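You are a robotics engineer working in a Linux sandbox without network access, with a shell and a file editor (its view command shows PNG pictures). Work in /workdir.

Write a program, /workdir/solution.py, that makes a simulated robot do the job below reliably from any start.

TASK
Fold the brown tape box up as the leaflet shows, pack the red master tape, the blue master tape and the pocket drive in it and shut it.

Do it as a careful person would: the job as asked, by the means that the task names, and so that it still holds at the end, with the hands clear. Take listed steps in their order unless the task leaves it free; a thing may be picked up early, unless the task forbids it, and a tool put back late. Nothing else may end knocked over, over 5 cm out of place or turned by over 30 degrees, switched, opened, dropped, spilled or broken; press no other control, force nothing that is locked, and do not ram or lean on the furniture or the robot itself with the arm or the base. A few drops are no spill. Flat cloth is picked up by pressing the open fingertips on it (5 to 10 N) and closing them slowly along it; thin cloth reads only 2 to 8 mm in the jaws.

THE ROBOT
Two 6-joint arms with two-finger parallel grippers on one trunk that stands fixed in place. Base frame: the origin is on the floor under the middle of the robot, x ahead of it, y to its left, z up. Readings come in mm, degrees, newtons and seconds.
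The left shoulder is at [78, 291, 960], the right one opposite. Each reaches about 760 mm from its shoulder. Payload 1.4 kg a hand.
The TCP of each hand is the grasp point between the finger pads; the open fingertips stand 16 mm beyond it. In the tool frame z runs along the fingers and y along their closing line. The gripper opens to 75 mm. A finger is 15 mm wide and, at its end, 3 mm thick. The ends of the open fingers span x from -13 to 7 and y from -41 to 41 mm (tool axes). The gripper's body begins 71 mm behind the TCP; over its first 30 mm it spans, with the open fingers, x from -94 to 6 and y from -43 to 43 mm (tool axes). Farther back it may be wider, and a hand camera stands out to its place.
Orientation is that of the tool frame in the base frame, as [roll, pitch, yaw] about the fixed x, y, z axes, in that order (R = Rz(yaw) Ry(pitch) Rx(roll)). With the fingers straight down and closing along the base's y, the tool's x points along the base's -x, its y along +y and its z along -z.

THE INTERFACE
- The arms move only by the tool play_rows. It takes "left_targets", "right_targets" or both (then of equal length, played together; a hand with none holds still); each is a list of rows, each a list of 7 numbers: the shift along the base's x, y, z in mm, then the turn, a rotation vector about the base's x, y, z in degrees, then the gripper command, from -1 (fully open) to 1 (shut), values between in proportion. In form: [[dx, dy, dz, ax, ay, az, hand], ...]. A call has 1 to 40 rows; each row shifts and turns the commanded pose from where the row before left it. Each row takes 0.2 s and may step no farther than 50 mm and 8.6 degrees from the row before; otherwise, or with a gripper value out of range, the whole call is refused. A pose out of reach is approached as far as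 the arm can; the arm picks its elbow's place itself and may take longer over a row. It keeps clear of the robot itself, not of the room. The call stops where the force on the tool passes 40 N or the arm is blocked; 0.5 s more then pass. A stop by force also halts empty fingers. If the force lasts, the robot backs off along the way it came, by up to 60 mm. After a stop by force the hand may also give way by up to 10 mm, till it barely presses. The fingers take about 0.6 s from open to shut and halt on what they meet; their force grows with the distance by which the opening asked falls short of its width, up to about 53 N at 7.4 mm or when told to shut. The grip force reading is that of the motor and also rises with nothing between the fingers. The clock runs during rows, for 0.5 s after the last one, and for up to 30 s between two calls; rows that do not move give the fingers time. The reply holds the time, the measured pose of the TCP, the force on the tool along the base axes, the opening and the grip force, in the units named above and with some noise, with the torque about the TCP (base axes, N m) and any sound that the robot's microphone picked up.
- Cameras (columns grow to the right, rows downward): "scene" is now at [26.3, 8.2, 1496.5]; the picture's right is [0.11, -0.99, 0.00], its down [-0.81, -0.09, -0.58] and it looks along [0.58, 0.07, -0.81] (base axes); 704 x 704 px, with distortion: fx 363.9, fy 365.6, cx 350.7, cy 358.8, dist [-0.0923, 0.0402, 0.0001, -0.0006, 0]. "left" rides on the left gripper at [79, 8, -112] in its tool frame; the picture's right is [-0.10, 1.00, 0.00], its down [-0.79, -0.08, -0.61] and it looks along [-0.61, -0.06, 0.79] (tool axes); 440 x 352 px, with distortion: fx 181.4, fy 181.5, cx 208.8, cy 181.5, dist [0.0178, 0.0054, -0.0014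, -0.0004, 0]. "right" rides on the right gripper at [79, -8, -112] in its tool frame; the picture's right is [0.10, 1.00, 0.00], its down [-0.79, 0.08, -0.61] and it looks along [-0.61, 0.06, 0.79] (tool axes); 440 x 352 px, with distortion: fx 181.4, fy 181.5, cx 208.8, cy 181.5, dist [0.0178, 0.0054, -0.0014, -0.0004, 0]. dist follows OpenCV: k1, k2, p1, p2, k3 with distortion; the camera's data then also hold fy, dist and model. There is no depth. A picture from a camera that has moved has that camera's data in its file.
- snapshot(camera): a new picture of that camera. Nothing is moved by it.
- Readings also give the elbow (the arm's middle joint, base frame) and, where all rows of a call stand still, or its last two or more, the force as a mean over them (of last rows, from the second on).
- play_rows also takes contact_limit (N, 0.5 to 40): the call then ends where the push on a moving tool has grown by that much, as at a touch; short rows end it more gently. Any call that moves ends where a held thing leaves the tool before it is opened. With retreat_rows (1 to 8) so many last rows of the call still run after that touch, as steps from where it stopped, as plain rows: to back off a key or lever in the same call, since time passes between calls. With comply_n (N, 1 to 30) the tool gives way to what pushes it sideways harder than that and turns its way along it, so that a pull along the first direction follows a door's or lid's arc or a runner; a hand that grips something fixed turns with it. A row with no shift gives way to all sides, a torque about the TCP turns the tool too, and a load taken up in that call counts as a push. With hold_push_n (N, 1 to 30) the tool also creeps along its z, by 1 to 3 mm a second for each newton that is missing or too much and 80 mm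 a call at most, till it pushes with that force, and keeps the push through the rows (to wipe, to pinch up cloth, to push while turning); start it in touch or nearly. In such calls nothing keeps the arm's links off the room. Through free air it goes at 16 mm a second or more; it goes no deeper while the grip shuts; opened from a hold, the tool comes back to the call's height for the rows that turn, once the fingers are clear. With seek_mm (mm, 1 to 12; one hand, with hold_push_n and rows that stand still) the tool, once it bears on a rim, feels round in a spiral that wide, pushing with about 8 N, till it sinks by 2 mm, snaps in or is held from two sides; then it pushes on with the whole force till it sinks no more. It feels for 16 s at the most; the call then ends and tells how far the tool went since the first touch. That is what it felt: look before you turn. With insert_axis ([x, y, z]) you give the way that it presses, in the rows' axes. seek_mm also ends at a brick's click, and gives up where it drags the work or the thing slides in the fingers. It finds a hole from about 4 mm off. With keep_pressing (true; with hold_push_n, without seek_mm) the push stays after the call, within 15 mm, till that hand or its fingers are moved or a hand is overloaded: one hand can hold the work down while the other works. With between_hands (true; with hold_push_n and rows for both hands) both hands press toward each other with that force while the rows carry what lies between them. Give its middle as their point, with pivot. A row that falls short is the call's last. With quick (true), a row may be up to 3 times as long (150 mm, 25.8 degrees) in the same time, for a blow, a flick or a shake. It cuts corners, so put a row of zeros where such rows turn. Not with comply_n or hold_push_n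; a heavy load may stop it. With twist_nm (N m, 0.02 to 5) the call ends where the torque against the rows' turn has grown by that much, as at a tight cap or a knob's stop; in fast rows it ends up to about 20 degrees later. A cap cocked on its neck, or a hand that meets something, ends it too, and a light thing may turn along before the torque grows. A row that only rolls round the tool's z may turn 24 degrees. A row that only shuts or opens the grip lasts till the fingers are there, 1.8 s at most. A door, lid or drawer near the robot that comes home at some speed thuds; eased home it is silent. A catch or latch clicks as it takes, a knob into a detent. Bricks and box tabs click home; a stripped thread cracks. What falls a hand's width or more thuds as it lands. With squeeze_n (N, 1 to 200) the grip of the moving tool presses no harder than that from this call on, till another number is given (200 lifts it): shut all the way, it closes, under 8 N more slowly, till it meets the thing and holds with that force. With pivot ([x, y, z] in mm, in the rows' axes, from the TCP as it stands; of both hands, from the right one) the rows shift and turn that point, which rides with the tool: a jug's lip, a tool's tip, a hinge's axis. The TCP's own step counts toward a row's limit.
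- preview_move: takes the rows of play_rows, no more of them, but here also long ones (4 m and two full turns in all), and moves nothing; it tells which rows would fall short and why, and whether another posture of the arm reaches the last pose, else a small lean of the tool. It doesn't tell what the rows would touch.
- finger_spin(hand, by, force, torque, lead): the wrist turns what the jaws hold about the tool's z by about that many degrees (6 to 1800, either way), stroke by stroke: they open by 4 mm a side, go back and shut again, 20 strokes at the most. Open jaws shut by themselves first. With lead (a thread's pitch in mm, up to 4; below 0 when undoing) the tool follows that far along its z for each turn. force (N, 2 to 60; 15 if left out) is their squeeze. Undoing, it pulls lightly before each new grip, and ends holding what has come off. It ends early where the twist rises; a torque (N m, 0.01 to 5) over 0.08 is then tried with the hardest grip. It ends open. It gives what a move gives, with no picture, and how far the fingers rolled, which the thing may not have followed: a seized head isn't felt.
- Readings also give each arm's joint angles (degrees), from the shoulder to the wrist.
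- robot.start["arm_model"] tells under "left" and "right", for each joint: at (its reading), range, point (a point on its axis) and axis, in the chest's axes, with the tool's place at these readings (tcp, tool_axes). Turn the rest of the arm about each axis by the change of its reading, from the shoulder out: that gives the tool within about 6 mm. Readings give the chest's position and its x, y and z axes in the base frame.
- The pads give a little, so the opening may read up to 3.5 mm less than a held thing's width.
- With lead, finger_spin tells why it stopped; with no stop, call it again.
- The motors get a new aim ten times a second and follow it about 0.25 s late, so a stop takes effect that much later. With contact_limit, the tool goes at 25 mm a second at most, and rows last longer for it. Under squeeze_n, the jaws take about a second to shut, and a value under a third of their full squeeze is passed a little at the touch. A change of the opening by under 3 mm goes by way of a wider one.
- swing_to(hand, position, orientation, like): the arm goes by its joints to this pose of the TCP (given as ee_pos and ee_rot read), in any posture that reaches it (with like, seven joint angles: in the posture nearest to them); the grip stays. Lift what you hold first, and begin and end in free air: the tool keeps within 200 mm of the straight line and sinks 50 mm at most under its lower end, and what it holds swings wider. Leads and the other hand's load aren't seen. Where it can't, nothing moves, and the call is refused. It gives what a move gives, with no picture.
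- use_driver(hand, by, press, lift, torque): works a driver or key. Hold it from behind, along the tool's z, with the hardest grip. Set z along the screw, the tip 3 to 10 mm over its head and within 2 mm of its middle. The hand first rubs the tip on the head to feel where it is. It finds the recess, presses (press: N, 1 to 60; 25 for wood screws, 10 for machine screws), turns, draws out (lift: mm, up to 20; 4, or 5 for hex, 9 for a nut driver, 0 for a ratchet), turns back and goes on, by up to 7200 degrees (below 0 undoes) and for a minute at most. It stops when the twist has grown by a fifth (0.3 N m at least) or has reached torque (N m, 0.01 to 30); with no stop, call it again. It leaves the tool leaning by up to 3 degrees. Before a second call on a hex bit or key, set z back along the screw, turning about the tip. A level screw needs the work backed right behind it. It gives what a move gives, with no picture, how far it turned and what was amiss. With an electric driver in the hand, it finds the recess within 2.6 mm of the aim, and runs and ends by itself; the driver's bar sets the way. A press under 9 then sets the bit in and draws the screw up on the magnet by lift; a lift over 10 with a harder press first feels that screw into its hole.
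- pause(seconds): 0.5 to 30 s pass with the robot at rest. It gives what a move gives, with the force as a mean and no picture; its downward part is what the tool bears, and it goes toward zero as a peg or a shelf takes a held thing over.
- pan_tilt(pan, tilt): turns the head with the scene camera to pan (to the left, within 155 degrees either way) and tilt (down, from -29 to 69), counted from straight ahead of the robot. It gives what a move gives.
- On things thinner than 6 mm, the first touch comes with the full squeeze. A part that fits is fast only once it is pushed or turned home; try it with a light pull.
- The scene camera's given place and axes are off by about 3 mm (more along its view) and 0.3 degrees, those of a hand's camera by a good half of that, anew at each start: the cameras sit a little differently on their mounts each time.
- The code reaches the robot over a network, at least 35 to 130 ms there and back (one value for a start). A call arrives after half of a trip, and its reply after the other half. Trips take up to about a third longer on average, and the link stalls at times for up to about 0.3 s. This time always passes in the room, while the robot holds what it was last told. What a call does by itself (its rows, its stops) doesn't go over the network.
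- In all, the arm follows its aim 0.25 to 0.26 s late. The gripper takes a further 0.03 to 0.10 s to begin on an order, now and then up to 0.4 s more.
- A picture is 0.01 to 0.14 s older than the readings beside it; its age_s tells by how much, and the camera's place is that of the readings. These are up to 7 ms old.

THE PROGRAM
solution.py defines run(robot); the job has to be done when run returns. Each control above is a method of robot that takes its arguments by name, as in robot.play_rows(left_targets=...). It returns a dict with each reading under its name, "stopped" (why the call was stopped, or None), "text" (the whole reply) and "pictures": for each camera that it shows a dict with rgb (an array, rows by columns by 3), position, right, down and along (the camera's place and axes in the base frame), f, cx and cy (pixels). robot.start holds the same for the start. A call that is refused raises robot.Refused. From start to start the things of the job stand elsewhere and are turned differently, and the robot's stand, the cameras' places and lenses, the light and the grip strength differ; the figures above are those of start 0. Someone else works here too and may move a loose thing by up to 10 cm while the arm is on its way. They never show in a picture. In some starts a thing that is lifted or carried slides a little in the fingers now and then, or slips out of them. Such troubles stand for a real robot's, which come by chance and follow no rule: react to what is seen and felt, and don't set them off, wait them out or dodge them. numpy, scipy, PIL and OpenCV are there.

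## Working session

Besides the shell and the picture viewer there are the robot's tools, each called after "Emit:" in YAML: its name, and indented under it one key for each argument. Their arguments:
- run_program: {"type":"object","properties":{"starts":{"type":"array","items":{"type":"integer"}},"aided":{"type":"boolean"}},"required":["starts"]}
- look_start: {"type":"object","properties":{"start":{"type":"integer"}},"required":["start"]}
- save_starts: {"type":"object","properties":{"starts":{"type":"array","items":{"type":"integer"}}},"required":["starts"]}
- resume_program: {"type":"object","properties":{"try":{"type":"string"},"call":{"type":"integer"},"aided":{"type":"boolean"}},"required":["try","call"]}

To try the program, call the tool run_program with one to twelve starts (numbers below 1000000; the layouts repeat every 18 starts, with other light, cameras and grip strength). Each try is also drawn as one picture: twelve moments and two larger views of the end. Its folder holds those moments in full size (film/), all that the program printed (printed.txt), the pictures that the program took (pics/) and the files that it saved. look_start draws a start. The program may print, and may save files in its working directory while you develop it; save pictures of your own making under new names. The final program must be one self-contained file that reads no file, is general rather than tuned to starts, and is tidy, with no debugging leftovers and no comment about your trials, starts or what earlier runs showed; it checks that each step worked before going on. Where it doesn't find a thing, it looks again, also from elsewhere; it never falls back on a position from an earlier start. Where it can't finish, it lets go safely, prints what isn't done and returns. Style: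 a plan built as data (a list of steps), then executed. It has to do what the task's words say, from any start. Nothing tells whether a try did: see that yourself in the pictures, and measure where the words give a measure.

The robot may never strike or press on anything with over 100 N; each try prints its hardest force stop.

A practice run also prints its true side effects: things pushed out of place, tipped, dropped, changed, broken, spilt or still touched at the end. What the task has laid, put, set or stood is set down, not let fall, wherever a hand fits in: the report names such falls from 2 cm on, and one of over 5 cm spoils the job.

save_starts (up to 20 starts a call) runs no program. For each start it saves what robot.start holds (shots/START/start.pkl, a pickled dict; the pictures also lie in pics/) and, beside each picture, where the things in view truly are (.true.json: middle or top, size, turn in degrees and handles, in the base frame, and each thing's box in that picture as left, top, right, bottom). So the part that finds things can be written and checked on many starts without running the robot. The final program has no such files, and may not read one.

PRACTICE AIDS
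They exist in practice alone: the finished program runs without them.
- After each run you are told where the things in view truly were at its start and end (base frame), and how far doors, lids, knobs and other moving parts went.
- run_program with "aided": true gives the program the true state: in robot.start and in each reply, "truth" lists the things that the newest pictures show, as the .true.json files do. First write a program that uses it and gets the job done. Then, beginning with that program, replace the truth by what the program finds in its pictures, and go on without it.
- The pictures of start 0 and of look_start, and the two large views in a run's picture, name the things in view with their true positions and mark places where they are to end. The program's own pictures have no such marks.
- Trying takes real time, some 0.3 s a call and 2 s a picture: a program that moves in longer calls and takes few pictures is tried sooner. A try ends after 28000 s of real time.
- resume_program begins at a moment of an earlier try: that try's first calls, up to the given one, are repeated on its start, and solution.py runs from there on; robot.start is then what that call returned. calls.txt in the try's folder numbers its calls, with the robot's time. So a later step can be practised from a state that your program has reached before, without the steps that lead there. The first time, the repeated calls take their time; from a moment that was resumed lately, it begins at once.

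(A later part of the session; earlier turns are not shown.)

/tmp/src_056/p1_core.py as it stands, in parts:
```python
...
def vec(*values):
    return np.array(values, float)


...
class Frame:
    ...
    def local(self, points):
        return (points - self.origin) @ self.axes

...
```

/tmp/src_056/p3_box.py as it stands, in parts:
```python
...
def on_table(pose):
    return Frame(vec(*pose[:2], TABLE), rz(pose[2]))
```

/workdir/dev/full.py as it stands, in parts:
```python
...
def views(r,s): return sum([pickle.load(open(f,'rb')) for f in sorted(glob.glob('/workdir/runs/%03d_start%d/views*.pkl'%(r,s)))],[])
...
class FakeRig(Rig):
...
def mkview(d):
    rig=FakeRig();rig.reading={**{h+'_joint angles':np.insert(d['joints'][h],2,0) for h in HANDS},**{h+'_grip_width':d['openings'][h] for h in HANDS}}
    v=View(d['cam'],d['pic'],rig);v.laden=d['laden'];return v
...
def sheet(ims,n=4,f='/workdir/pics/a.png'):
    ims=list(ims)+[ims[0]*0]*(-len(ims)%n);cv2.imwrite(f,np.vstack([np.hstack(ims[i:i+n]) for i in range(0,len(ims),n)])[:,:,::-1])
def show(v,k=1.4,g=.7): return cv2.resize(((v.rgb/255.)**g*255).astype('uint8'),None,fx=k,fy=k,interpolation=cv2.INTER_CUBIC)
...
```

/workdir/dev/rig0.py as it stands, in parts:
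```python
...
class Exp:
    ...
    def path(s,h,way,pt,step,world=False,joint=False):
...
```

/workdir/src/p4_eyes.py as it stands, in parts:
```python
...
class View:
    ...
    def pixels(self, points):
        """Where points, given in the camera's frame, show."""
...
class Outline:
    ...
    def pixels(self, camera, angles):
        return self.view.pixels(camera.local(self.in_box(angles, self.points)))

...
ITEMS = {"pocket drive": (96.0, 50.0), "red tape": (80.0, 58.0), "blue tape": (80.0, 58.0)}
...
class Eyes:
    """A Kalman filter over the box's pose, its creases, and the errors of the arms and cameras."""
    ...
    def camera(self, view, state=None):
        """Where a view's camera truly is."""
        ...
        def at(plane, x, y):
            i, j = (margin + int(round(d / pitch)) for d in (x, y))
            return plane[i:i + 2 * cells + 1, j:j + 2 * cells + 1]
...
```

View /workdir/pics/a.png

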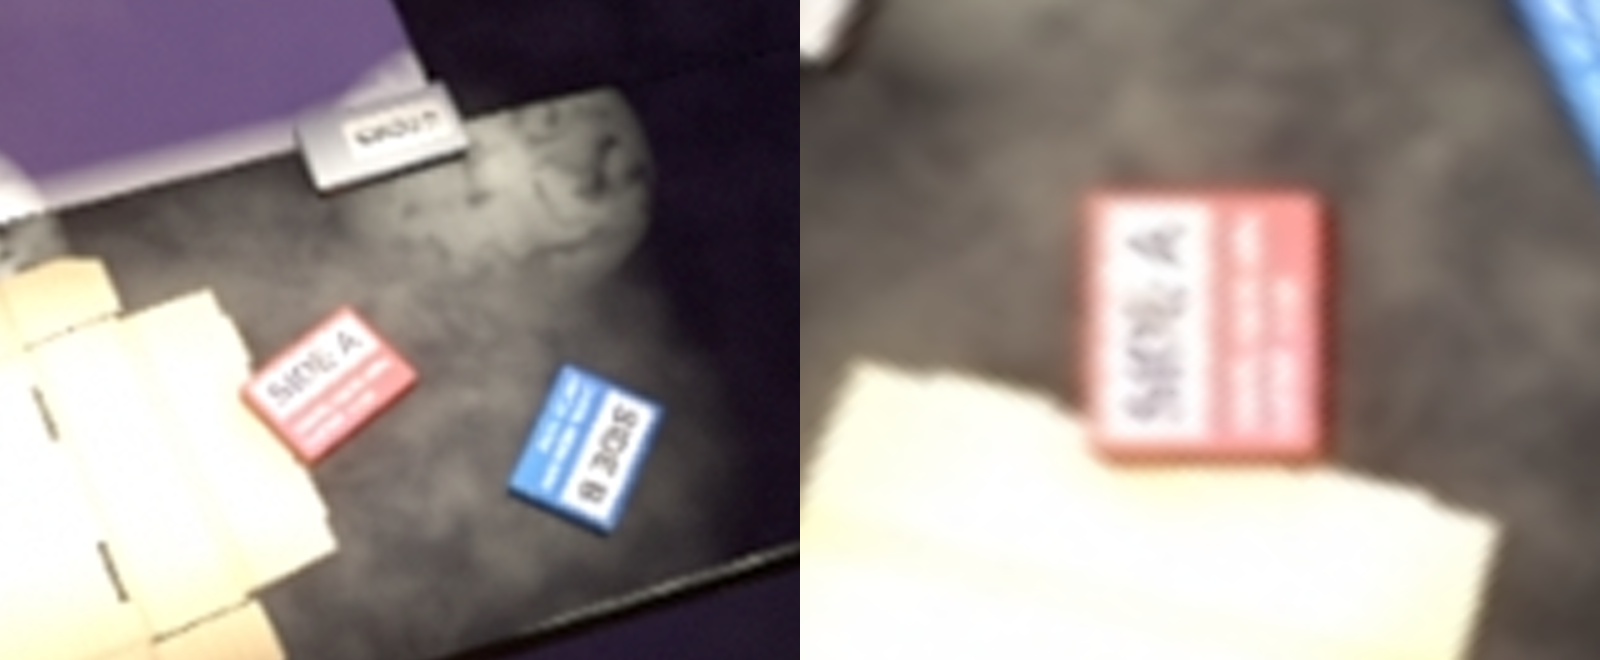

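```bash
cd /workdir; for s in 92 99 102 107; do echo == $s; grep -B7 -A2 TROUBLE runs/057_start$s/log.txt | cut -c1-200; python3 dev/calls.py 057 $s | grep -v "held thing left t.* w[23][0-9]$"; done; grep -h leant runs/057*/log.txt
```

```text
== 92
#0 ===== find the box and the things t=0 box(396,18,0)31/0 
#3 desk 202.5
#11 look l    0.57 0.75 s2 n82 d[-1.5  3.7 -0.2] 
#16 ===== put the things aside t=25 
#19 item r blue tape 0.73 [ 437. -196.   89.] [-1.4  0.9  0. ]
#22 grasp r want [ -76 -208    6] is [ -74 -207    5] F [ 1 -1  1] w57 box(396,18,1)31/0  
#25   (the held thing left the tool;)
#28 TROUBLE a move was stopped: stopped in row 3 (right hand): the held thing left the tool; the commanded pose is now the measured one box(396,18,0)31/0 
#36 item r blue tape 0.43 [ 410. -161.   77.] [111.3  86.8  80. ]
#39 item r blue tape 0.37 [ 394. -122.   69.] [ 95.1 126.3  72. ]
92 #25 r 3/5  the held thing left t tip [-222 -184   18] q [ 10  20 132  26  88   9] ord-q [ 0  2  1 -3  0  0] lag [ -1   0 -14] F [1 0 1] w0
92 #167 l 10/13  the force on the tool tip [-108   -8   25] q [ 35  56  77  74  61 -39] ord-q [ -2   7  -4 -10   2  -6] lag [ 40  -3 -58] F [ 0 -1  1] w47
== 99
#202   moved box(398,119,1)12/0 
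#212   ear -4 3.8 box(382,109,1)18/1 fS=84 fBE=149
#216 look l    0.81 0.89 s16 n129 d[ 5.5 10.1 -0.2] 
#222   ear -1 1.9 box(385,112,4)17/2 FW=-9 WT=2 IW=4 nS=89 BW=2 fBE=86 nBE=165
#229   ear 26 1.9 box(386,113,3)17/1 FW=1 fS=90 WT=0 IW=0 fFE=153 nS=85 BW=-2 nBE=94
#233 look l    0.58 0.63 s1 n104 d[0.7 0.7 0. ] 
#234   (et the other arm; short by 4.0)
#237 TROUBLE a move was stopped: row 1 (row 1: the arm would meet the other arm; short by 4.0 mm and 1.0 degrees) box(385,114,1)17/0 fS=86 fFE=87 BW=-0
#242   ears {'fBE': 87, 'nBE': 94, 'fFE': 89, 'nFE': -1} 
#250   moved box(396,126,1)12/0 
--
#588 put r want [ 39 -36   9] is [ 36 -35   9] F [3 1 0] w57  
#591 item r red tape 0.62 [441. -15.  91.] [5.1 1.3 1. ]
#591   packed red tape [array([ 37., -30.,  10., -90.]), array([-108., -287.,    7.,   25.]), array([  -3., -365.,    7.,    0.])]
#591 ===== pack the blue tape t=1121 
#597 item r blue tape 0.60 [ 294. -273.   26.] [ 2.7 -0.3  1. ]
#600 grasp r want [-107 -289    6] is [-107 -289    6] F [0 1 3] w57  
#602   (the held thing left the tool;)
#605 TROUBLE a move was stopped: stopped in row 9 (right hand): the held thing left the tool; the commanded pose is now the measured one 
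#616 item r blue tape 0.58 [ 306. -251.   37.] [ 2.7 -0.3  1. ]
#619 grasp r want [ -95 -267    6] is [ -94 -266    5] F [1 0 3] w57  
#621   (the held thing left the tool;)
#624 TROUBLE a move was stopped: stopped in row 9 (right hand): the held thing left the tool; the commanded pose is now the measured one 
#635 item r blue tape 0.58 [ 315. -239.   48.] [ 0.3 -2.1  1. ]
#638 grasp r want [ -85 -254    6] is [ -86 -256    5] F [0 1 2] w57  
99 #104 l 20/20  the arm was blocked;  tip [74  6 24] q [ 39  36 143 -47 112 -68] ord-q [ 0  4  3 18 -7  3] lag [-85  43 -77] F [0 0 1] w18
99 #115 l 20/20  the arm was blocked ( tip [62  6 28] q [ 41  34 148 -50 113 -67] ord-q [ 0  4  3 19 -8  4] lag [-85  47 -76] F [1 0 1] w23
99 #391 l 26/26  the arm was blocked ( tip [ 79 254  19] q [ 15  40 147 -59 108 -75] ord-q [ 1  3  3 15 -5  3] lag [-75   4 -66] F [ 0  0 -2] w17
99 #403 l 26/26  the arm was blocked ( tip [ 79 252  18] q [ 16  40 148 -59 109 -73] ord-q [ 1  3  2 14 -4  3] lag [-71   6 -62] F [0 0 0] w16
99 #436 l 15/26  the force on the tool tip [ 90 256  15] q [ 15  27 132  -4 102 -64] ord-q [ 2  2  7  0 -3  2] lag [-69  -2 -41] F [0 0 1] w34
99 #602 r 9/15  the held thing left t tip [ -73 -238   30] q [ 22  24 121  36  90 -35] ord-q [ 3  2 -2  1  0 -7] lag [ 9 13  0] F [ 0  1 -1] w0
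99 #621 r 9/13  the held thing left t tip [ -64 -225   29] q [ 24  26 119  36  90 -40] ord-q [ 3  2 -3  2  0 -8] lag [11 16  1] F [0 0 0] w0
== 102
#266 f[ 0. -3.] r want [-10 -99  10] is [ -10 -100   22] F [-1 -3 11] w21  
#267 f[ 0. -5.] r want [-10 -99  10] is [ -10 -101   22] F [-1 -4 12] w21  
#268 shut r want [-10 -99  10] is [-10 -99  24] F [-1 -5  5] w12 WT=70 IW=102 fS=88 
#272 shut r want [-10 -99  10] is [  -8 -101   21] F [-2 -4  3] w8 WT=76 IW=104 
#276 shut r want [-10 -99  10] is [  -8 -100   19] F [-3 -6  3] w9 box(384,135,0)10/0 WT=81 IW=99 
#278 off r want [-10 -94 118] is [-10 -94 121] F [-2 -1  0] w26 box(385,135,0)10/0  
#279   (the force on the tool passed i)
#282 TROUBLE a move was stopped: stopped in row 2 (left hand): the force on the tool passed its limit at 47 N (the readings are from after the stop); the commanded box(384,134,0)10/0 
#291 top r want [-10 -81  48] is [-10 -85  45] F [ 0  2 17] w0 box(384,134,1)10/0 WT=85 IW=94 
#295 ===== fold up the far wing t=543 
102 #48 l 3/17 the force on the tool  tip [110  10  17] q [ 31  40 101  23  96 -78] ord-q [ 1  2 12 -3 -3  2] lag [-77  27 -59] F [2 0 1] w53
102 #105 l 4/4 the force on the tool  tip [-112   -5    8] q [ 49  35 111  36  93 -25] ord-q [-1  6  3 -8 -4 -1] lag [-11   3 -43] F [0 0 1] w66
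102 #129 l 9/13 the force on the tool  tip [-107   -7   27] q [ 34  51  86  67  63 -44] ord-q [-3  9 -6 -8  1 -7] lag [ 42  -1 -60] F [1 0 0] w52
102 #255 r 5/5  the held thing left t tip [-11 -80  30] q [42 61 55 60 83 38] ord-q [ 1  2  0 -1  0  0] lag [ -6   1 -18] F [0 0 1] w44
102 #279 l 2/2 the force on the tool  tip [-72  47   9] q [ 26  19 135  18  75 -58] ord-q [0 7 3 2 0 0] lag [-51  26 -33] F [0 0 3] w68
== 107
#85   (the arm was blocked (hand on)
#91 item s blue tape 0.47 [ 462. -408.   -1.] [5.5 3.5 0. ]
#91 item s pocket drive 0.33 [ 684. -149.  134.] [-17.    3.1   9. ]
#91   dragged pocket drive [ 684. -149.  134.]
#94 item r pocket drive 0.35 [ 698. -146.  136.] [-2.7  6.3 11. ]
#95   drag pocket drive [ 698. -146.  136.] [-58. -16.   0.]
#96   (: the force on the tool passed)
#99 TROUBLE a move was stopped: stopped in row 15 (right hand): the force on the tool passed its limit at 40 N (the readings are from after the stop); the command 
#107 item r pocket drive 0.47 [ 671. -164.  127.] [-0.9  6.2  6. ]
#110 item r pocket drive 0.46 [ 671. -167.  121.] [-0.7  2.8  0. ]
107 #44 r 19/19 : the arm was blocked  tip [ 168 -233    6] q [ 18  64  72   0  92 -87] ord-q [ 0  2  3 10 -2  2] lag [-59 -10 -64] F [1 0 0] w0
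107 #45 r 3/3  the arm was blocked ( tip [ 167 -234    6] q [ 18  64  74  -1  91 -87] ord-q [ 0  2  3  9 -2  1] lag [-58 -11 -65] F [0 0 0] w0
107 #84 r 19/19 : the arm was blocked  tip [ 165 -235    6] q [ 18  64  74  -1  92 -86] ord-q [ 0  2  2 11 -2  1] lag [-59 -10 -63] F [1 0 0] w0
107 #85 r 3/3  the arm was blocked ( tip [ 163 -235    5] q [ 18  63  76  -2  91 -87] ord-q [ 0  2  3  9 -2  1] lag [-57 -12 -64] F [2 0 0] w0
107 #96 r 15/19 : the force on the too tip [ 171 -243   22] q [ 17  67  56  23  92 -87] ord-q [ 0  0 11  5 -3  2] lag [-84 -16 -75] F [0 0 0] w0
107 #112 r 26/26 : the arm was blocked  tip [  51 -279   20] q [ 16  43 102   5  90 -86] ord-q [ 0  4  3 13 -2  2] lag [-82 -17 -60] F [ 0 -1  1] w0
107 #158 l 2/17 the force on the tool  tip [108  10  16] q [ 27  49  84  29  97 -62] ord-q [ 1  2 10  0 -3  2] lag [-74  16 -61] F [0 0 0] w59
107 #192 l 13/26  the force on the tool tip [72  9 20] q [ 31  37 107  12 101 -59] ord-q [ 2  3 10 -1 -2  2] lag [-75  25 -62] F [0 0 1] w66
107 #361 l 2/2  the held thing left t tip [-64  47   8] q [ 24  20 134  15  74 -56] ord-q [ 0  6  4  5 -1  1] lag [-67  29 -35] F [ 0 -1  3] w55
107 #473 l 20/20  the arm was blocked ( tip [ 63 255  21] q [ 15  26 142 -28 104 -69] ord-q [ 0  5  4 14 -6  3] lag [-96   6 -69] F [1 0 2] w21
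```

```bash
cd /workdir; sed -n '/put the things aside/,/far side/p' runs/057_start107/log.txt | grep -v "item s" | cut -c1-170; sed -n '/TROUBLE/,/far side/p' runs/057_start92/log.txt | cut -c1-150 | head -24; sed -n '/put the things aside/,/far side/p' runs/057_start90/log.txt | grep -E "drag|slid|\(" | cut -c1-130; python3 - <<'E'
import pickle
L=pickle.load(open('/workdir/runs/057_start107/log.pkl','rb'));print(L[44][2]['stopped'],'|',L[112][2]['stopped'])
E
```

```text
#16 ===== put the things aside t=25 
#19 item r blue tape 0.66 [ 592. -216.  121.] [0.1 6.5 1. ]
#20   drag blue tape [ 592. -216.  121.] [-25.  25.   0.]
#21 slid r want [ 575 -199   16] is [ 567 -189   16] F [ 3 -1 14] w0  
#26   dragged blue tape [ 565. -186.  120.]
#29 item r blue tape 0.69 [ 564. -185.  122.] [-1.  6.  1.]
#32 grasp r want [  49 -266    6] is [  51 -264    6] F [-1  0  1] w57  
#35 put r want [ -70 -483    6] is [ -71 -483    7] F [ 3 -1  4] w57  
#42 item r pocket drive 0.65 [ 730. -126.  122.] [-1.   5.1 -4. ]
#43   drag pocket drive [ 730. -126.  122.] [-58. -16.   0.]
#44   (: the arm was blocked (hand on)
#44 slid r want [ 683 -139   16] is [ 680 -144    6] F [1 0 0] w0  
#45   (the arm was blocked (hand on)
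#51   dragged pocket drive [ 688. -145.  152.]
#54 item r pocket drive 0.42 [ 702. -169.   32.] [ -1.  -18.7  87. ]
#57 item r pocket drive 0.46 [ 692. -190.   48.] [-11.3 -40.3 -77. ]
#60 item r pocket drive 0.39 [ 704. -167.   34.] [  1.4 -16.8  89. ]
#63 item r pocket drive 0.44 [ 692. -188.   50.] [-11.3 -37.7 -75. ]
#66 item r pocket drive 0.36 [ 713. -171.   48.] [ 10.  -20.8 -77. ]
#69 item r pocket drive 0.46 [ 693. -187.   50.] [-10.3 -37.2 -75. ]
#72 item r pocket drive 0.40 [ 704. -171.   36.] [  1.1 -21.4 -89. ]
#73   drag pocket drive [ 704. -171.   36.] [-58.  16.   0.]
#74 slid r want [ 657 -159   16] is [ 648 -164    1] F [ 5 -1  5] w0  
#79   dragged pocket drive [ 729. -127.  126.]
#82 item r pocket drive 0.66 [ 727. -128.  125.] [-0.8  5.2 -1. ]
#83   drag pocket drive [ 727. -128.  125.] [-58. -16.   0.]
#84   (: the arm was blocked (hand on)
#84 slid r want [ 680 -141   16] is [ 677 -146    6] F [1 0 0] w0  
#85   (the arm was blocked (hand on)
#91   dragged pocket drive [ 684. -149.  134.]
#94 item r pocket drive 0.35 [ 698. -146.  136.] [-2.7  6.3 11. ]
#95   drag pocket drive [ 698. -146.  136.] [-58. -16.   0.]
#96   (: the force on the tool passed)
#99 TROUBLE a move was stopped: stopped in row 15 (right hand): the force on the tool passed its limit at 40 N (the readings are from after the stop); the command 
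#107 item r pocket drive 0.47 [ 671. -164.  127.] [-0.9  6.2  6. ]
#110 item r pocket drive 0.46 [ 671. -167.  121.] [-0.7  2.8  0. ]
#111   drag pocket drive [ 671. -167.  121.] [-121.  -32.    0.]
#112   (: the arm was blocked (hand on)
#112 slid r want [ 561 -197   16] is [ 566 -198   20] F [ 0 -1  1] w0  
#119   dragged pocket drive [ 557. -200.  122.]
#119 ===== fold up the far side t=244 
#28 TROUBLE a move was stopped: stopped in row 3 (right hand): the held thing left the tool; the commanded pose is now the measured one box(396,18,0)3
#36 item r blue tape 0.43 [ 410. -161.   77.] [111.3  86.8  80. ]
#39 item r blue tape 0.37 [ 394. -122.   69.] [ 95.1 126.3  72. ]
#42 item r blue tape 0.40 [ 365. -132.   73.] [ 66.1 116.5  76. ]
#45 item r blue tape 0.45 [ 353. -135.  126.] [ 53.7 113.1 -51. ]
#48 grasp r want [-116 -112    6] is [-118 -113    4] F [2 0 0] w0  
#55 item r pocket drive 0.68 [ 609. -190.   32.] [-0.3 -5.2 -1. ]
#56   drag pocket drive [ 609. -190.   32.] [-87.  23.   0.]
#57 slid r want [ 532 -170   16] is [ 512 -172   11] F [ 3 -2 13] w0 box(397,33,1)32/0  
#62 item s pocket drive 0.45 [ 510. -167.   30.] [ 0.3  2.1 -2. ]
#62   dragged pocket drive [ 510. -167.   30.]
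#65 item r pocket drive 0.60 [ 506. -171.   33.] [-3.9 -2.4  1. ]
#68 grasp r want [ -16 -234    6] is [ -15 -234    4] F [1 0 2] w49 box(395,35,0)32/0  
#71 put r want [-220 -436    6] is [-222 -436    7] F [0 0 2] w49 box(395,36,0)32/0  
#75 ===== fold up the far side t=139 
#20   drag pocket drive [ 518. -100.   22.] [-35.   0.   0.]
#21 slid r want [ 494 -100   16] is [ 470 -104   12] F [ 4  0 15] w0  
#26   dragged pocket drive [ 469. -110.   22.]
#43   drag blue tape [723. -88. 121.] [-58. -16.   0.]
#44   (: the arm was blocked (hand on)
#44 slid r want [ 676 -101   16] is [ 677 -101   18] F [ 0  0 -1] w0  
#45   (the arm was blocked; the comm)
#51   dragged blue tape [ 679. -104.  120.]
#55   drag blue tape [ 672. -104.  119.] [-58. -16.   0.]
#56 slid r want [ 625 -117   16] is [ 615 -119   11] F [2 0 8] w0  
#61   dragged blue tape [ 614. -130.  103.]
#65   drag blue tape [ 619. -122.  119.] [-87.  23.   0.]
#66 slid r want [ 543 -102   16] is [ 530 -100   11] F [ 1  0 12] w0  
#71   dragged blue tape [ 527. -102.  119.]
stopped in row 19 (right hand): the arm was blocked (hand on something outside); the commanded pose is now the measured one | stopped in row 26 (right hand): the arm was blocked (hand on something outside); the commanded pose is now the measured one
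```

```bash
cd /workdir; python3 - <<'E'
import sys;sys.path.insert(0,'dev')
from full import *
ims=[]
for r,s,n in ((57,107,42),(57,107,54),(57,107,94),(57,107,107),(57,92,36),(57,92,45)):
    d=[d for d in views(r,s) if d.get('item') and d['n']==n][0];E=Eyes(FakeRig());E.state[:]=d['state'];v=mkview(d)
    t=min([t for t in d['items'] if ('drive' in t['name'])==('drive' in d['item'])],key=lambda t:np.hypot(*(d['pose'][:2]-t['centre'][:2])))
    im=show(v,1.0,.7);cam=E.camera(v);L,W=ITEMS[d['item']]
    for f,c in ((on_table((*t['centre'][:2],t['yaw'])),(0,255,0)),(on_table(d['pose']),(255,0,0))):
        p=v.pixels(cam.local(np.array([f.at(a*L/2,b*W/2,16) for a,b in((1,1),(1,-1),(-1,-1),(-1,1))])))
        for u in p: cv2.circle(im,tuple(u.round().astype(int)),2,c,-1)
    ims.append(im[::-1,::-1].copy())
for r,s,n in ((57,107,51),(57,107,91)):
    d=[d for d in views(r,s) if d.get('item') and d['n']==n][0];E=Eyes(FakeRig());E.state[:]=d['state'];v=mkview(d)
    k=3;im=show(v,k,.7);c=(v.pixels(E.camera(v).local(vec(690,-160,760)))*k).astype(int);ims.append(im[c[1]-176:c[1]+176,c[0]-220:c[0]+220])
sheet(ims,4)
E
```

```text
(no output)
```

View /workdir/pics/a.png

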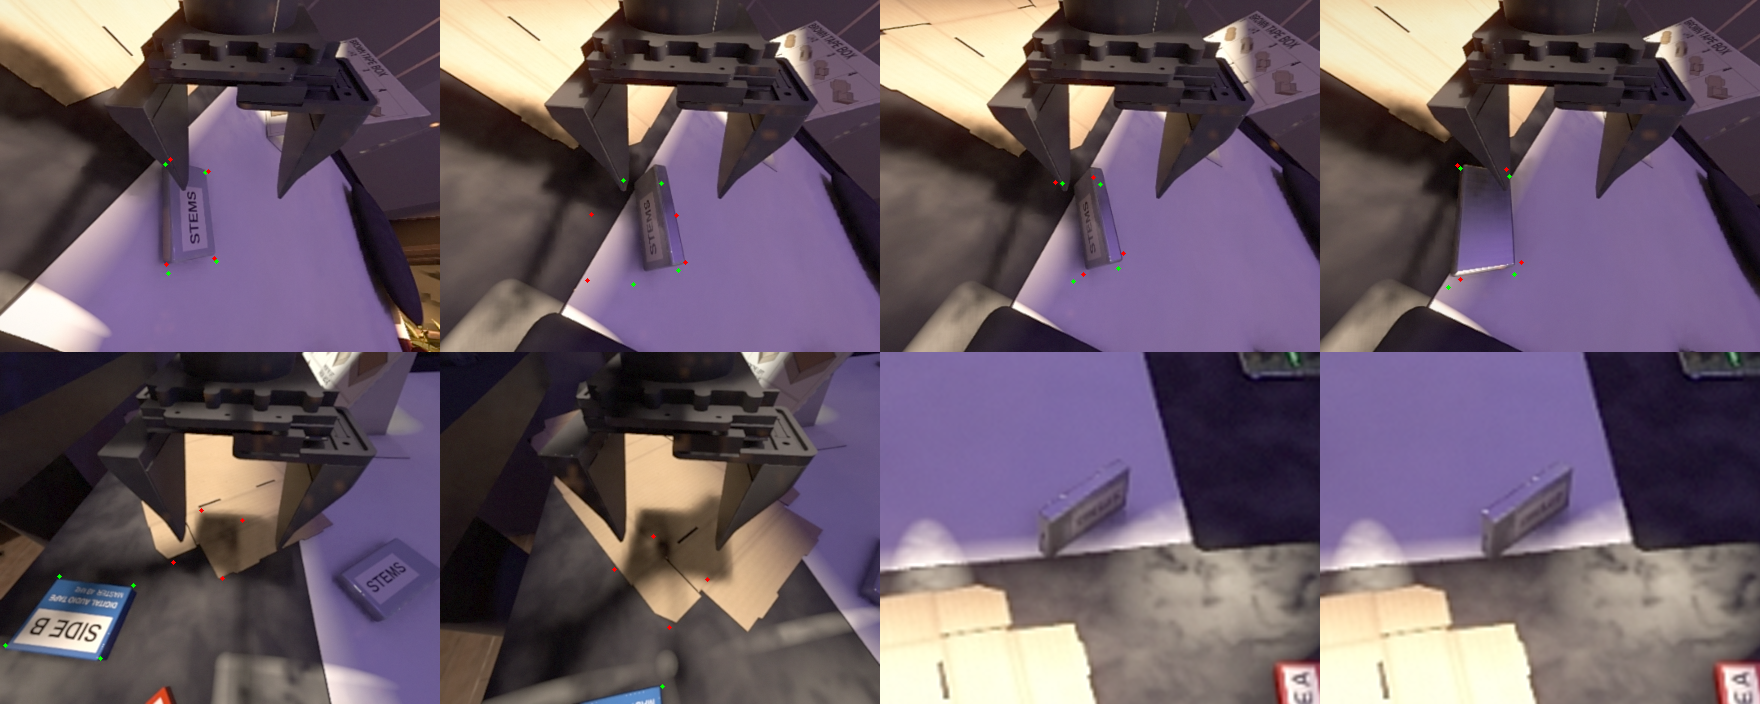

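```bash
cd /workdir; ls; ls src dev; wc -l src/*; cat src/p1_core.py src/p2_rig.py
```

```text
__pycache__
dev
pics
runs
shots
solution.py
src
start0
tab.py
dev:
ba.py
blk.py
calls.py
cam.py
close.py
common.py
core.py
d1.py
dry.py
e1.py
e10.py
e11.py
e12.py
e2.py
e3.py
e4.py
e5.py
e6.py
e7.py
e8.py
e9.py
ed.py
exp_sweep.py
f1.py
f2.py
f3.py
f4.py
fitk.py
flatfit.py
full.py
hv.py
its.py
kin.py
lag.py
last.sh
left.py
lib.py
lib0.py
lib1.py
lifts.py
mk.sh
model.py
mont.py
old_skills.py
replay.py
rig0.py
stic.py
t.py
tidy.py

src:
p1_core.py
p2_rig.py
p3_box.py
p4_eyes.py
p5_job.py
p6_fold.py
p7_items.py
p8_lid.py
p9_plan.py
zz_dev.py
   194 src/p1_core.py
   259 src/p2_rig.py
    92 src/p3_box.py
   448 src/p4_eyes.py
   179 src/p5_job.py
   413 src/p6_fold.py
   170 src/p7_items.py
   113 src/p8_lid.py
    51 src/p9_plan.py
    72 src/zz_dev.py
  1991 total
import contextlib
import copy
import re

import numpy as np
import cv2
from scipy.ndimage import map_coordinates
from scipy.spatial import ConvexHull
from scipy.spatial.transform import Rotation

X, Y, Z = np.eye(3)
HANDS = ("left", "right")


def vec(*values):
    return np.array(values, float)


def unit(v):
    v = np.asarray(v, float)
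    return v / (np.linalg.norm(v) + 1e-12)


def turn(rotvec):
    """Rotation matrix of a rotation vector in degrees."""
    return cv2.Rodrigues(np.radians(np.asarray(rotvec, float)))[0]


def turn_of(matrix):
    """Rotation vector, in degrees, of a rotation matrix."""
    return Rotation.from_matrix(matrix).as_rotvec(degrees=True)


def rx(a):
    return turn(X * a)


def ry(a):
    return turn(Y * a)


def rz(a):
    return turn(Z * a)


def sind(a):
    return np.sin(np.radians(a))


def cosd(a):
    return np.cos(np.radians(a))


def atan2d(y, x):
    return np.degrees(np.arctan2(y, x))


def wrap(a, period=360.0):
    return (a + period / 2) % period - period / 2


DOWN = np.diag([-1.0, 1.0, -1.0])


# ---------------------------------------------------------------- arm kinematics

SHOULDER_OUT, UPPER_ARM, FOREARM, ELBOW_BEND, WRIST = 20.0, 264.0, 252.2, 13.76, 74.0
TCP_FROM_WRIST = vec(44.0, 0, 166.3)
JOINT_LOW = vec(-100, -60, 24, -84.5, 6, -114.5)
JOINT_HIGH = vec(100, 112, 168, 84.5, 174, 114.5)


def side_of(hand):
    return 1.0 if hand == "left" else -1.0


def shoulder(hand):
    return vec(60, 300 * side_of(hand), 960)


def forward(hand, q):
    """TCP, tool axes, and a point and the axis of each joint."""
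    s = side_of(hand)
    plane = rz(-s * q[0])
    p2 = shoulder(hand) + plane @ X * SHOULDER_OUT
    along = lambda a: plane @ vec(sind(a), 0, cosd(a))
    p3 = p2 + UPPER_ARM * along(q[1])
    p4 = p3 + FOREARM * along(q[1] + q[2] - ELBOW_BEND)
    pitch = q[1] + q[2] + q[3]
    p5 = p4 + WRIST * along(pitch)
    wrist = plane @ ry(pitch)
    R = wrist @ rx(s * (90 - q[4])) @ rz(-s * q[5])
    axes = [-s * Z, plane @ Y, plane @ Y, plane @ Y, -s * wrist @ X, -s * R @ Z]
    return p5 + R @ TCP_FROM_WRIST, R, np.array([shoulder(hand), p2, p3, p4, p5, p5]), np.array(axes)


def inverse(hand, p, R):
    """Joint angles for a pose, and by how much (mm or degrees) the pose is beyond the limits."""
    s = side_of(hand)
    w = p - R @ TCP_FROM_WRIST - shoulder(hand)
    azimuth = atan2d(w[1], w[0])
    local = rz(-azimuth) @ R
    pitch = atan2d(local[0, 2], local[2, 2]) % 360
    lean = -np.degrees(np.arcsin(np.clip(local[1, 2], -1, 1)))
    roll = atan2d(local[1, 0], local[1, 1])
    r = np.hypot(w[0], w[1]) - SHOULDER_OUT - WRIST * sind(pitch)
    h = w[2] - WRIST * cosd(pitch)
    d = np.hypot(r, h)
    bend = np.degrees(np.arccos(np.clip((d * d - UPPER_ARM ** 2 - FOREARM ** 2) / (2 * UPPER_ARM * FOREARM), -1, 1)))
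    q2 = atan2d(r, h) - atan2d(FOREARM * sind(bend), UPPER_ARM + FOREARM * cosd(bend))
    q3 = bend + ELBOW_BEND
    q = vec(-s * azimuth, q2, q3, wrap(pitch - q2 - q3), 90 - s * lean, -s * roll)
    excess = max(np.max(JOINT_LOW - q), np.max(q - JOINT_HIGH)) + max(0.0, d - UPPER_ARM - FOREARM)
    return q, excess


def nearest_joints(hand, p, R, point):
    """Joint angles that put a point of the tool at p; its orientation gives way at the limits."""
    q, excess = inverse(hand, p - R @ point, R)
    if excess <= 0:
        return q
    q = np.clip(q, JOINT_LOW, JOINT_HIGH)
    for _ in range(25):
        tcp, now, at, axes = forward(hand, q)
        here = tcp + now @ point
        error = np.r_[p - here, 0.25 * turn_of(R @ now.T)]
        J = np.vstack([np.radians(np.cross(axes, here - at)).T, 0.25 * axes.T])
        free = np.ones(6, bool)
        for _ in range(3):
            step = np.linalg.solve((J * free).T @ (J * free) + 0.02 * np.eye(6), (J * free).T @ error)
            free &= ~(((q <= JOINT_LOW) & (step < 0)) | ((q >= JOINT_HIGH) & (step > 0)))
        step *= free * min(1.0, 10 / (np.abs(step).max() + 1e-9))
        q = np.clip(q + step, JOINT_LOW, JOINT_HIGH)
        if np.abs(step).max() < 0.02:
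            break
    return q


def weight_torques(hand, q):
    """Torque of the arm's own weight, in N m, about its three pitch joints."""
    tcp, R, at, axes = forward(hand, q)
    centres = np.array([(at[1] + at[2]) / 2, (at[2] + at[3]) / 2, at[4], tcp + R @ vec(-40, 0, -100)])
    weights = 9.81e-3 * vec(1.2, 0.9, 0.7, 0.9)
    outward = np.cross(axes[1], Z)
    return vec(*[weights[j:] @ ((centres[j:] - at[j + 1]) @ outward) for j in range(3)])


def bent(hand, q, errors):
    """True joint angles for read ones; errors holds six offsets and three compliances."""
    sag = np.zeros(6)
    sag[1:4] = errors[6:9] * weight_torques(hand, q)
    return q + errors[:6] + sag


def true_pose(hand, q, errors):
    tcp, R, _, _ = forward(hand, bent(hand, q, errors))
    return tcp + errors[9:12], R


def joints_for(hand, p, R, point, errors):
    """Read joint angles at which a point of the tool is truly at p."""
    q = np.clip(inverse(hand, p - R @ point, R)[0], JOINT_LOW, JOINT_HIGH)
    for _ in range(2):
        tcp, axes, _, _ = forward(hand, q)
        true_tcp, true_axes = true_pose(hand, q, errors)
        shift = true_tcp + true_axes @ point - tcp - axes @ point
        q = nearest_joints(hand, p - shift, axes @ true_axes.T @ R, point)
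    return q


class Frame:
    """An origin and axes in the base frame."""

    def __init__(self, origin, axes):
        self.origin, self.axes = np.asarray(origin, float), axes

    def at(self, x, y, z=0.0):
        return self.origin + self.axes @ vec(x, y, z)

    def local(self, points):
        return (points - self.origin) @ self.axes

    def world(self, points):
        return points @ self.axes.T + self.origin

    def seen_from(self, other):
        return Frame(other.local(self.origin), other.axes.T @ self.axes)

    def nudged(self, change):
        """Shifted and turned along its own axes."""
        return Frame(self.at(*change[:3]), self.axes @ turn(change[3:6]))

    def child(self, x, y, yaw):
        return Frame(self.at(x, y), self.axes @ rz(yaw))


# ---------------------------------------------------------------- moving the arms

TABLE = 750.0
OPEN = 75.0
TIP = vec(0, 0, 16)
COMPLIANCE = vec(0.72, 0.72, 0.72, 5.7, 5.7, 5.7)       # degrees per N m
STICTION = vec(0.22, 0.33, 0.33, 0.22, 0.28, 0.3)       # degrees that a joint trails its order
FARTHEST = 96.0                                         # mm that an order may lie beyond the hand
NEAREST = 239.0                                         # the least x to which a low hand is ordered
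PARKED = {"left": vec(190, 440, 990), "right": vec(190, -440, 990)}


class Trouble(Exception):
    """A step did not go as planned."""


class Stopped(Trouble):
    """A move ended early; the hands have let go and backed off."""


def fingertip(side, opening):
    """The inner edge of one fingertip in the tool frame; side is the sign of its y."""
    return vec(0, side * opening / 2, 16)


class Goal:
    """Where a point of the tool is to be, the opening ordered, and the forces to exert.

    The joints are soft, so a force is exerted by ordering them beyond the pose by what it bends them.
    loads lists pairs of a point of the tool and a force along the base axes.
    """

    def __init__(self, place, axes, opening, point=TIP, loads=(), pace=25.0, rows=1):
        self.place, self.axes, self.opening, self.point = np.asarray(place, float), axes, opening, point
        self.force = sum((np.asarray(f, float) for _, f in loads), np.zeros(3))
        self.torque = sum((np.cross(axes @ (at - point), f) for at, f in loads), np.zeros(3))
        self.pace, self.rows = pace, rows

    def but(self, **changes):
        other = copy.copy(self)
        other.__dict__.update(changes)
        return other

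    def about(self, point):
        """The same goal, told for another point of the tool."""
        shift = self.axes @ (point - self.point)
        return self.but(place=self.place + shift, point=point, torque=self.torque - np.cross(shift, self.force))

    def eased(self, rows=3):
        return self.but(force=np.zeros(3), torque=np.zeros(3), rows=rows)

    def toward(self, other, share):
        mixed = {name: getattr(self, name) + share * (getattr(other, name) - getattr(self, name))
                 for name in ("place", "opening", "point", "force", "torque")}
        return other.but(axes=turn(share * turn_of(other.axes @ self.axes.T)) @ self.axes, **mixed)


def bending(hand, q, goal):
    """By how much a goal's loads bend the joints at the angles q."""
    tcp, R, at, axes = forward(hand, q)
    bend = COMPLIANCE * (np.cross(axes, tcp + R @ goal.point - at) @ goal.force + axes @ goal.torque) / 1000
    return bend * min(1.0, FARTHEST / (np.linalg.norm(forward(hand, q + bend)[0] - tcp) + 1e-9))


class Rig:
    """Moves the hands to true poses, given the errors of the arms' readings."""

    def __init__(self, robot):
        self.robot = robot
        self.reading, self.carrying, self.clicks, self.adrift = robot.start, None, 0, set()
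        self.errors = {hand: np.zeros(12) for hand in HANDS}
        self.ordered, self.wanted, self.drift, self.offset, self.goal = {}, {}, {}, {}, {}
        for hand in HANDS:
            self.restart(hand, min(OPEN, self.width(hand)))

    def restart(self, hand, opening):
        """Takes the measured pose for the ordered one."""
        self.ordered[hand] = self.wanted[hand] = self.joints(hand)
        self.drift[hand], self.offset[hand] = np.zeros((2, 6))
        self.goal[hand] = Goal(self.where(hand), self.pose(hand)[1], opening)

    def joints(self, hand):
        return np.array(self.reading[hand + "_joint angles"])[[0, 1, 3, 4, 5, 6]]

    def width(self, hand):
        return self.reading[hand + "_grip_width"]

    def laden(self, hand):
        return bool(self.carrying) and hand == "right"

    def force(self, hand):
        return np.array(self.reading[hand + "_contact_force"])

    def pose(self, hand):
        return true_pose(hand, self.joints(hand), self.errors[hand])

    def where(self, hand, point=TIP):
        tcp, axes = self.pose(hand)
        return tcp + axes @ point

    def joints_at(self, hand, goal):
        return joints_for(hand, goal.place, goal.axes, goal.point, self.errors[hand])

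    def reaches(self, hand, goal, elbow=0.0):
        """Whether the arm can take a goal's pose with room left in its joints, and more of it in the elbow."""
        q = self.joints_at(hand, goal)
        return bool(np.all(q > JOINT_LOW + 1) and np.all(q < JOINT_HIGH - 1) and q[2] > JOINT_LOW[2] + elbow)

    def exerts(self, hand, goal):
        """Whether the arm can also be ordered as far beyond a goal as its loads ask, clear of the robot's body."""
        q = self.joints_at(hand, goal)
        order = q + bending(hand, q, goal)
        return (self.reaches(hand, goal, 10) and bool(np.all(order > JOINT_LOW - 2) and np.all(order < JOINT_HIGH + 2))
                and forward(hand, order)[0][0] > NEAREST)

    def order_for(self, hand, goal):
        """The joint angles to order for a goal, allowing for its loads and for friction."""
        q = self.joints_at(hand, goal)
        self.drift[hand] = np.clip(self.drift[hand] + (q - self.wanted[hand]) / 0.6, -1, 1)
        self.wanted[hand] = q
        order = q + bending(hand, q, goal) + STICTION * self.drift[hand] + self.offset[hand]
        return np.clip(order, JOINT_LOW - 0.3, JOINT_HIGH + 0.3)

    def line(self, hand, goals):
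        """Goals, one a row, along straight lines through the given ones."""
        steps, last = [], self.goal[hand]
        for goal in goals:
            if np.abs(goal.point - last.point)[[0, 2]].max() > 0.1:
                last = last.about(goal.point)
            turned = np.linalg.norm(turn_of(goal.axes @ last.axes.T))
            moved = np.linalg.norm(goal.place - last.place)
            count = int(np.ceil(max(goal.rows, moved / goal.pace, turned / min(7.0, goal.pace / 2.5)) - 1e-6))
            steps += [last.toward(goal, i / count) for i in range(1, count + 1)]
            last = goal
        return steps

    def swing(self, hand, goal, height):
        """Goals that rise to a height over the table, turn the wrist the way that it can, and sink to a goal."""
        start = self.goal[hand].eased(1).about(goal.point)
        ends = [g.but(place=vec(*g.place[:2], max(g.place[2], TABLE + height)), pace=40.0) for g in (start, goal)]
        first, last = (self.joints_at(hand, g) for g in ends)
        count = int(np.ceil(max(1, np.linalg.norm(ends[1].place - ends[0].place) / 40, np.abs(last - first)[3:].max() / 7)))
        across = [ends[0].toward(ends[1], i / count).but(
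            axes=true_pose(hand, first + (last - first) * i / count, self.errors[hand])[1], pace=45.0, rows=1)
            for i in range(1, count + 1)]
        return ends[:1] * int(ends[0].place[2] > start.place[2] + 1) + across + [goal]

    def orders_for(self, steps):
        """For each row that takes the hands through their steps together: its step, and each hand's joint angles and opening."""
        rows = []
        for i in range(max(map(len, steps.values()))):
            before, parts = dict(self.ordered), 1
            for hand in steps:
                self.goal[hand] = steps[hand][min(i, len(steps[hand]) - 1)]
                self.ordered[hand] = self.order_for(hand, self.goal[hand])
                (a, A), (b, B) = (forward(hand, q[hand])[:2] for q in (before, self.ordered))
                parts = max(parts, int(np.ceil(max(np.linalg.norm(b - a) / 48, np.linalg.norm(turn_of(B @ A.T)) / 8.3))))
            rows += [(i, {hand: (before[hand] + (self.ordered[hand] - before[hand]) * part / parts, self.goal[hand].opening)
                          for hand in steps}) for part in range(1, parts + 1)]
        return rows

    def play(self, steps, squeeze):
        """Plays steps; after an early end it gives the reason and the steps that are left."""
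        poses = {hand: forward(hand, self.ordered[hand])[:2] for hand in steps}
        rows = self.orders_for(steps)
        for first in range(0, len(rows), 40):
            chunk, options = rows[first:first + 40], {} if squeeze is None else {"squeeze_n": squeeze}
            for _, orders in chunk:
                for hand, (q, opening) in orders.items():
                    (a, A), (b, B) = poses[hand], forward(hand, q)[:2]
                    grip, poses[hand] = np.clip(1 - 2 * opening / OPEN, -1, 1), (b, B)
                    options.setdefault(hand + "_targets", []).append(np.r_[b - a, turn_of(B @ A.T), grip].tolist())
            self.reading = self.robot.play_rows(**options)
            self.clicks += str(self.reading.get("heard")).count("click")
            why = self.reading["stopped"] or next((text for key, text in self.reading.items() if "reach" in key and text), None)
            if why:
                self.adrift.update(HANDS)
                number = re.search(r"row (\d+)", str(why))
                step, orders = chunk[min(int(number[1]), len(chunk)) - 1 if number else 0]
                self.ordered.update({hand: self.joints(hand) for hand in HANDS} if self.reading["stopped"] else
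                                    {hand: q for hand, (q, _) in orders.items()})
                return str(why), {hand: steps.get(hand, [])[step:] or [self.goal[hand]] for hand in HANDS}
        return None, None

    def move(self, squeeze=None, **ways):
        """Takes the hands through their lists of goals, together.

        Card that leaves the jaws is no reason to stop, and a hand that presses on something is meant to be blocked.
        """
        steps = {hand: self.line(hand, goals) for hand, goals in ways.items()}
        for _ in range(4):
            why, steps = self.play(steps, squeeze)
            if not why:
                return
            pressing = any(np.linalg.norm(left[0].force) > 8 for left in steps.values())
            say('  (%s)' % why[30:60].strip())  # DEV
            if "blocked" in why and pressing:
                if max(map(len, steps.values())) == 1:
                    return
            elif self.carrying or "left the tool" not in why:
                break
        self.back_off()
        raise Stopped("a move was stopped: " + why)

    def back_off(self):
        """Lets go of the box, about the lower fingertip, draws the hands back and orders their poses anew."""
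        for hand in HANDS:
            if self.where(hand)[2] < TABLE + 62:
                axes, width, wide = self.pose(hand)[1], self.width(hand), self.width(hand) > 11
                lower, opening = -np.sign(axes[2, 1]), OPEN if wide else 26
                here = Goal(self.where(hand, fingertip(lower, width)), axes, 0 if self.laden(hand) else width, fingertip(lower, width))
                loose = here if self.laden(hand) else here.but(opening=opening, point=fingertip(lower, opening))
                back = loose.but(place=here.place + 66 * (Z if wide else unit(Z - 2 * axes[:, 2])), pace=14.0)
                self.goal[hand] = here
                self.play({hand: self.line(hand, [loose.but(rows=5), back, back.but(rows=2)])}, 200)
        for hand in HANDS:
            tcp, axes, _, _ = forward(hand, np.clip(self.joints(hand), JOINT_LOW + 3, JOINT_HIGH - 3))
            self.anchor(hand, inverse(hand, vec(max(tcp[0], NEAREST + 6), tcp[1], tcp[2] + 8), axes)[0])
            ordered = self.ordered[hand]
            self.restart(hand, self.goal[hand].opening)
            self.ordered[hand] = ordered
        if self.width("right") < 30:
            self.carrying = None

    def anchor(self, hand, q):
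        """Orders joint angles outright: rows only shift the order, and an early end leaves that uncertain."""
        tcp, axes, _, _ = forward(hand, q)
        try:
            self.reading = self.robot.swing_to(hand=hand, position=tcp.tolist(), like=np.insert(q, 2, 0).tolist(),
                                               orientation=Rotation.from_matrix(axes).as_euler("xyz", degrees=True).tolist())
        except self.robot.Refused:
            say('  anchor refused', hand)  # DEV
            return
        self.ordered[hand] = q
        self.adrift.discard(hand)

    def go(self, hand, *goals, squeeze=None):
        self.move(squeeze, **{hand: goals})

    def aim(self, hand, *goals, squeeze=None):
        """Goes through goals in free air, then adds to the coming orders what the joints trail by."""
        self.go(hand, *goals, squeeze=squeeze)
        say('  aim', hand[0], (self.goal[hand].place - self.where(hand, self.goal[hand].point)).round()) if AIMS else 0  # DEV
        self.offset[hand] = np.clip(self.offset[hand] + self.wanted[hand] - self.joints(hand), -1.2, 1.2)

    def travel(self, height=90.0, **goals):
        self.offset.update({hand: np.zeros(6) for hand in goals})
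        self.move(200, **{hand: self.swing(hand, goal, height) for hand, goal in goals.items()})
        for hand in goals:
            if hand in self.adrift and not self.laden(hand):
                self.anchor(hand, np.clip(self.ordered[hand], JOINT_LOW + 1, JOINT_HIGH - 1))

    def wait(self, seconds):
        self.reading = self.robot.pause(seconds=seconds)

    def park(self, *hands):
        self.travel(130.0, **{hand: Goal(PARKED[hand], DOWN, 0 if self.laden(hand) else OPEN) for hand in hands})
```

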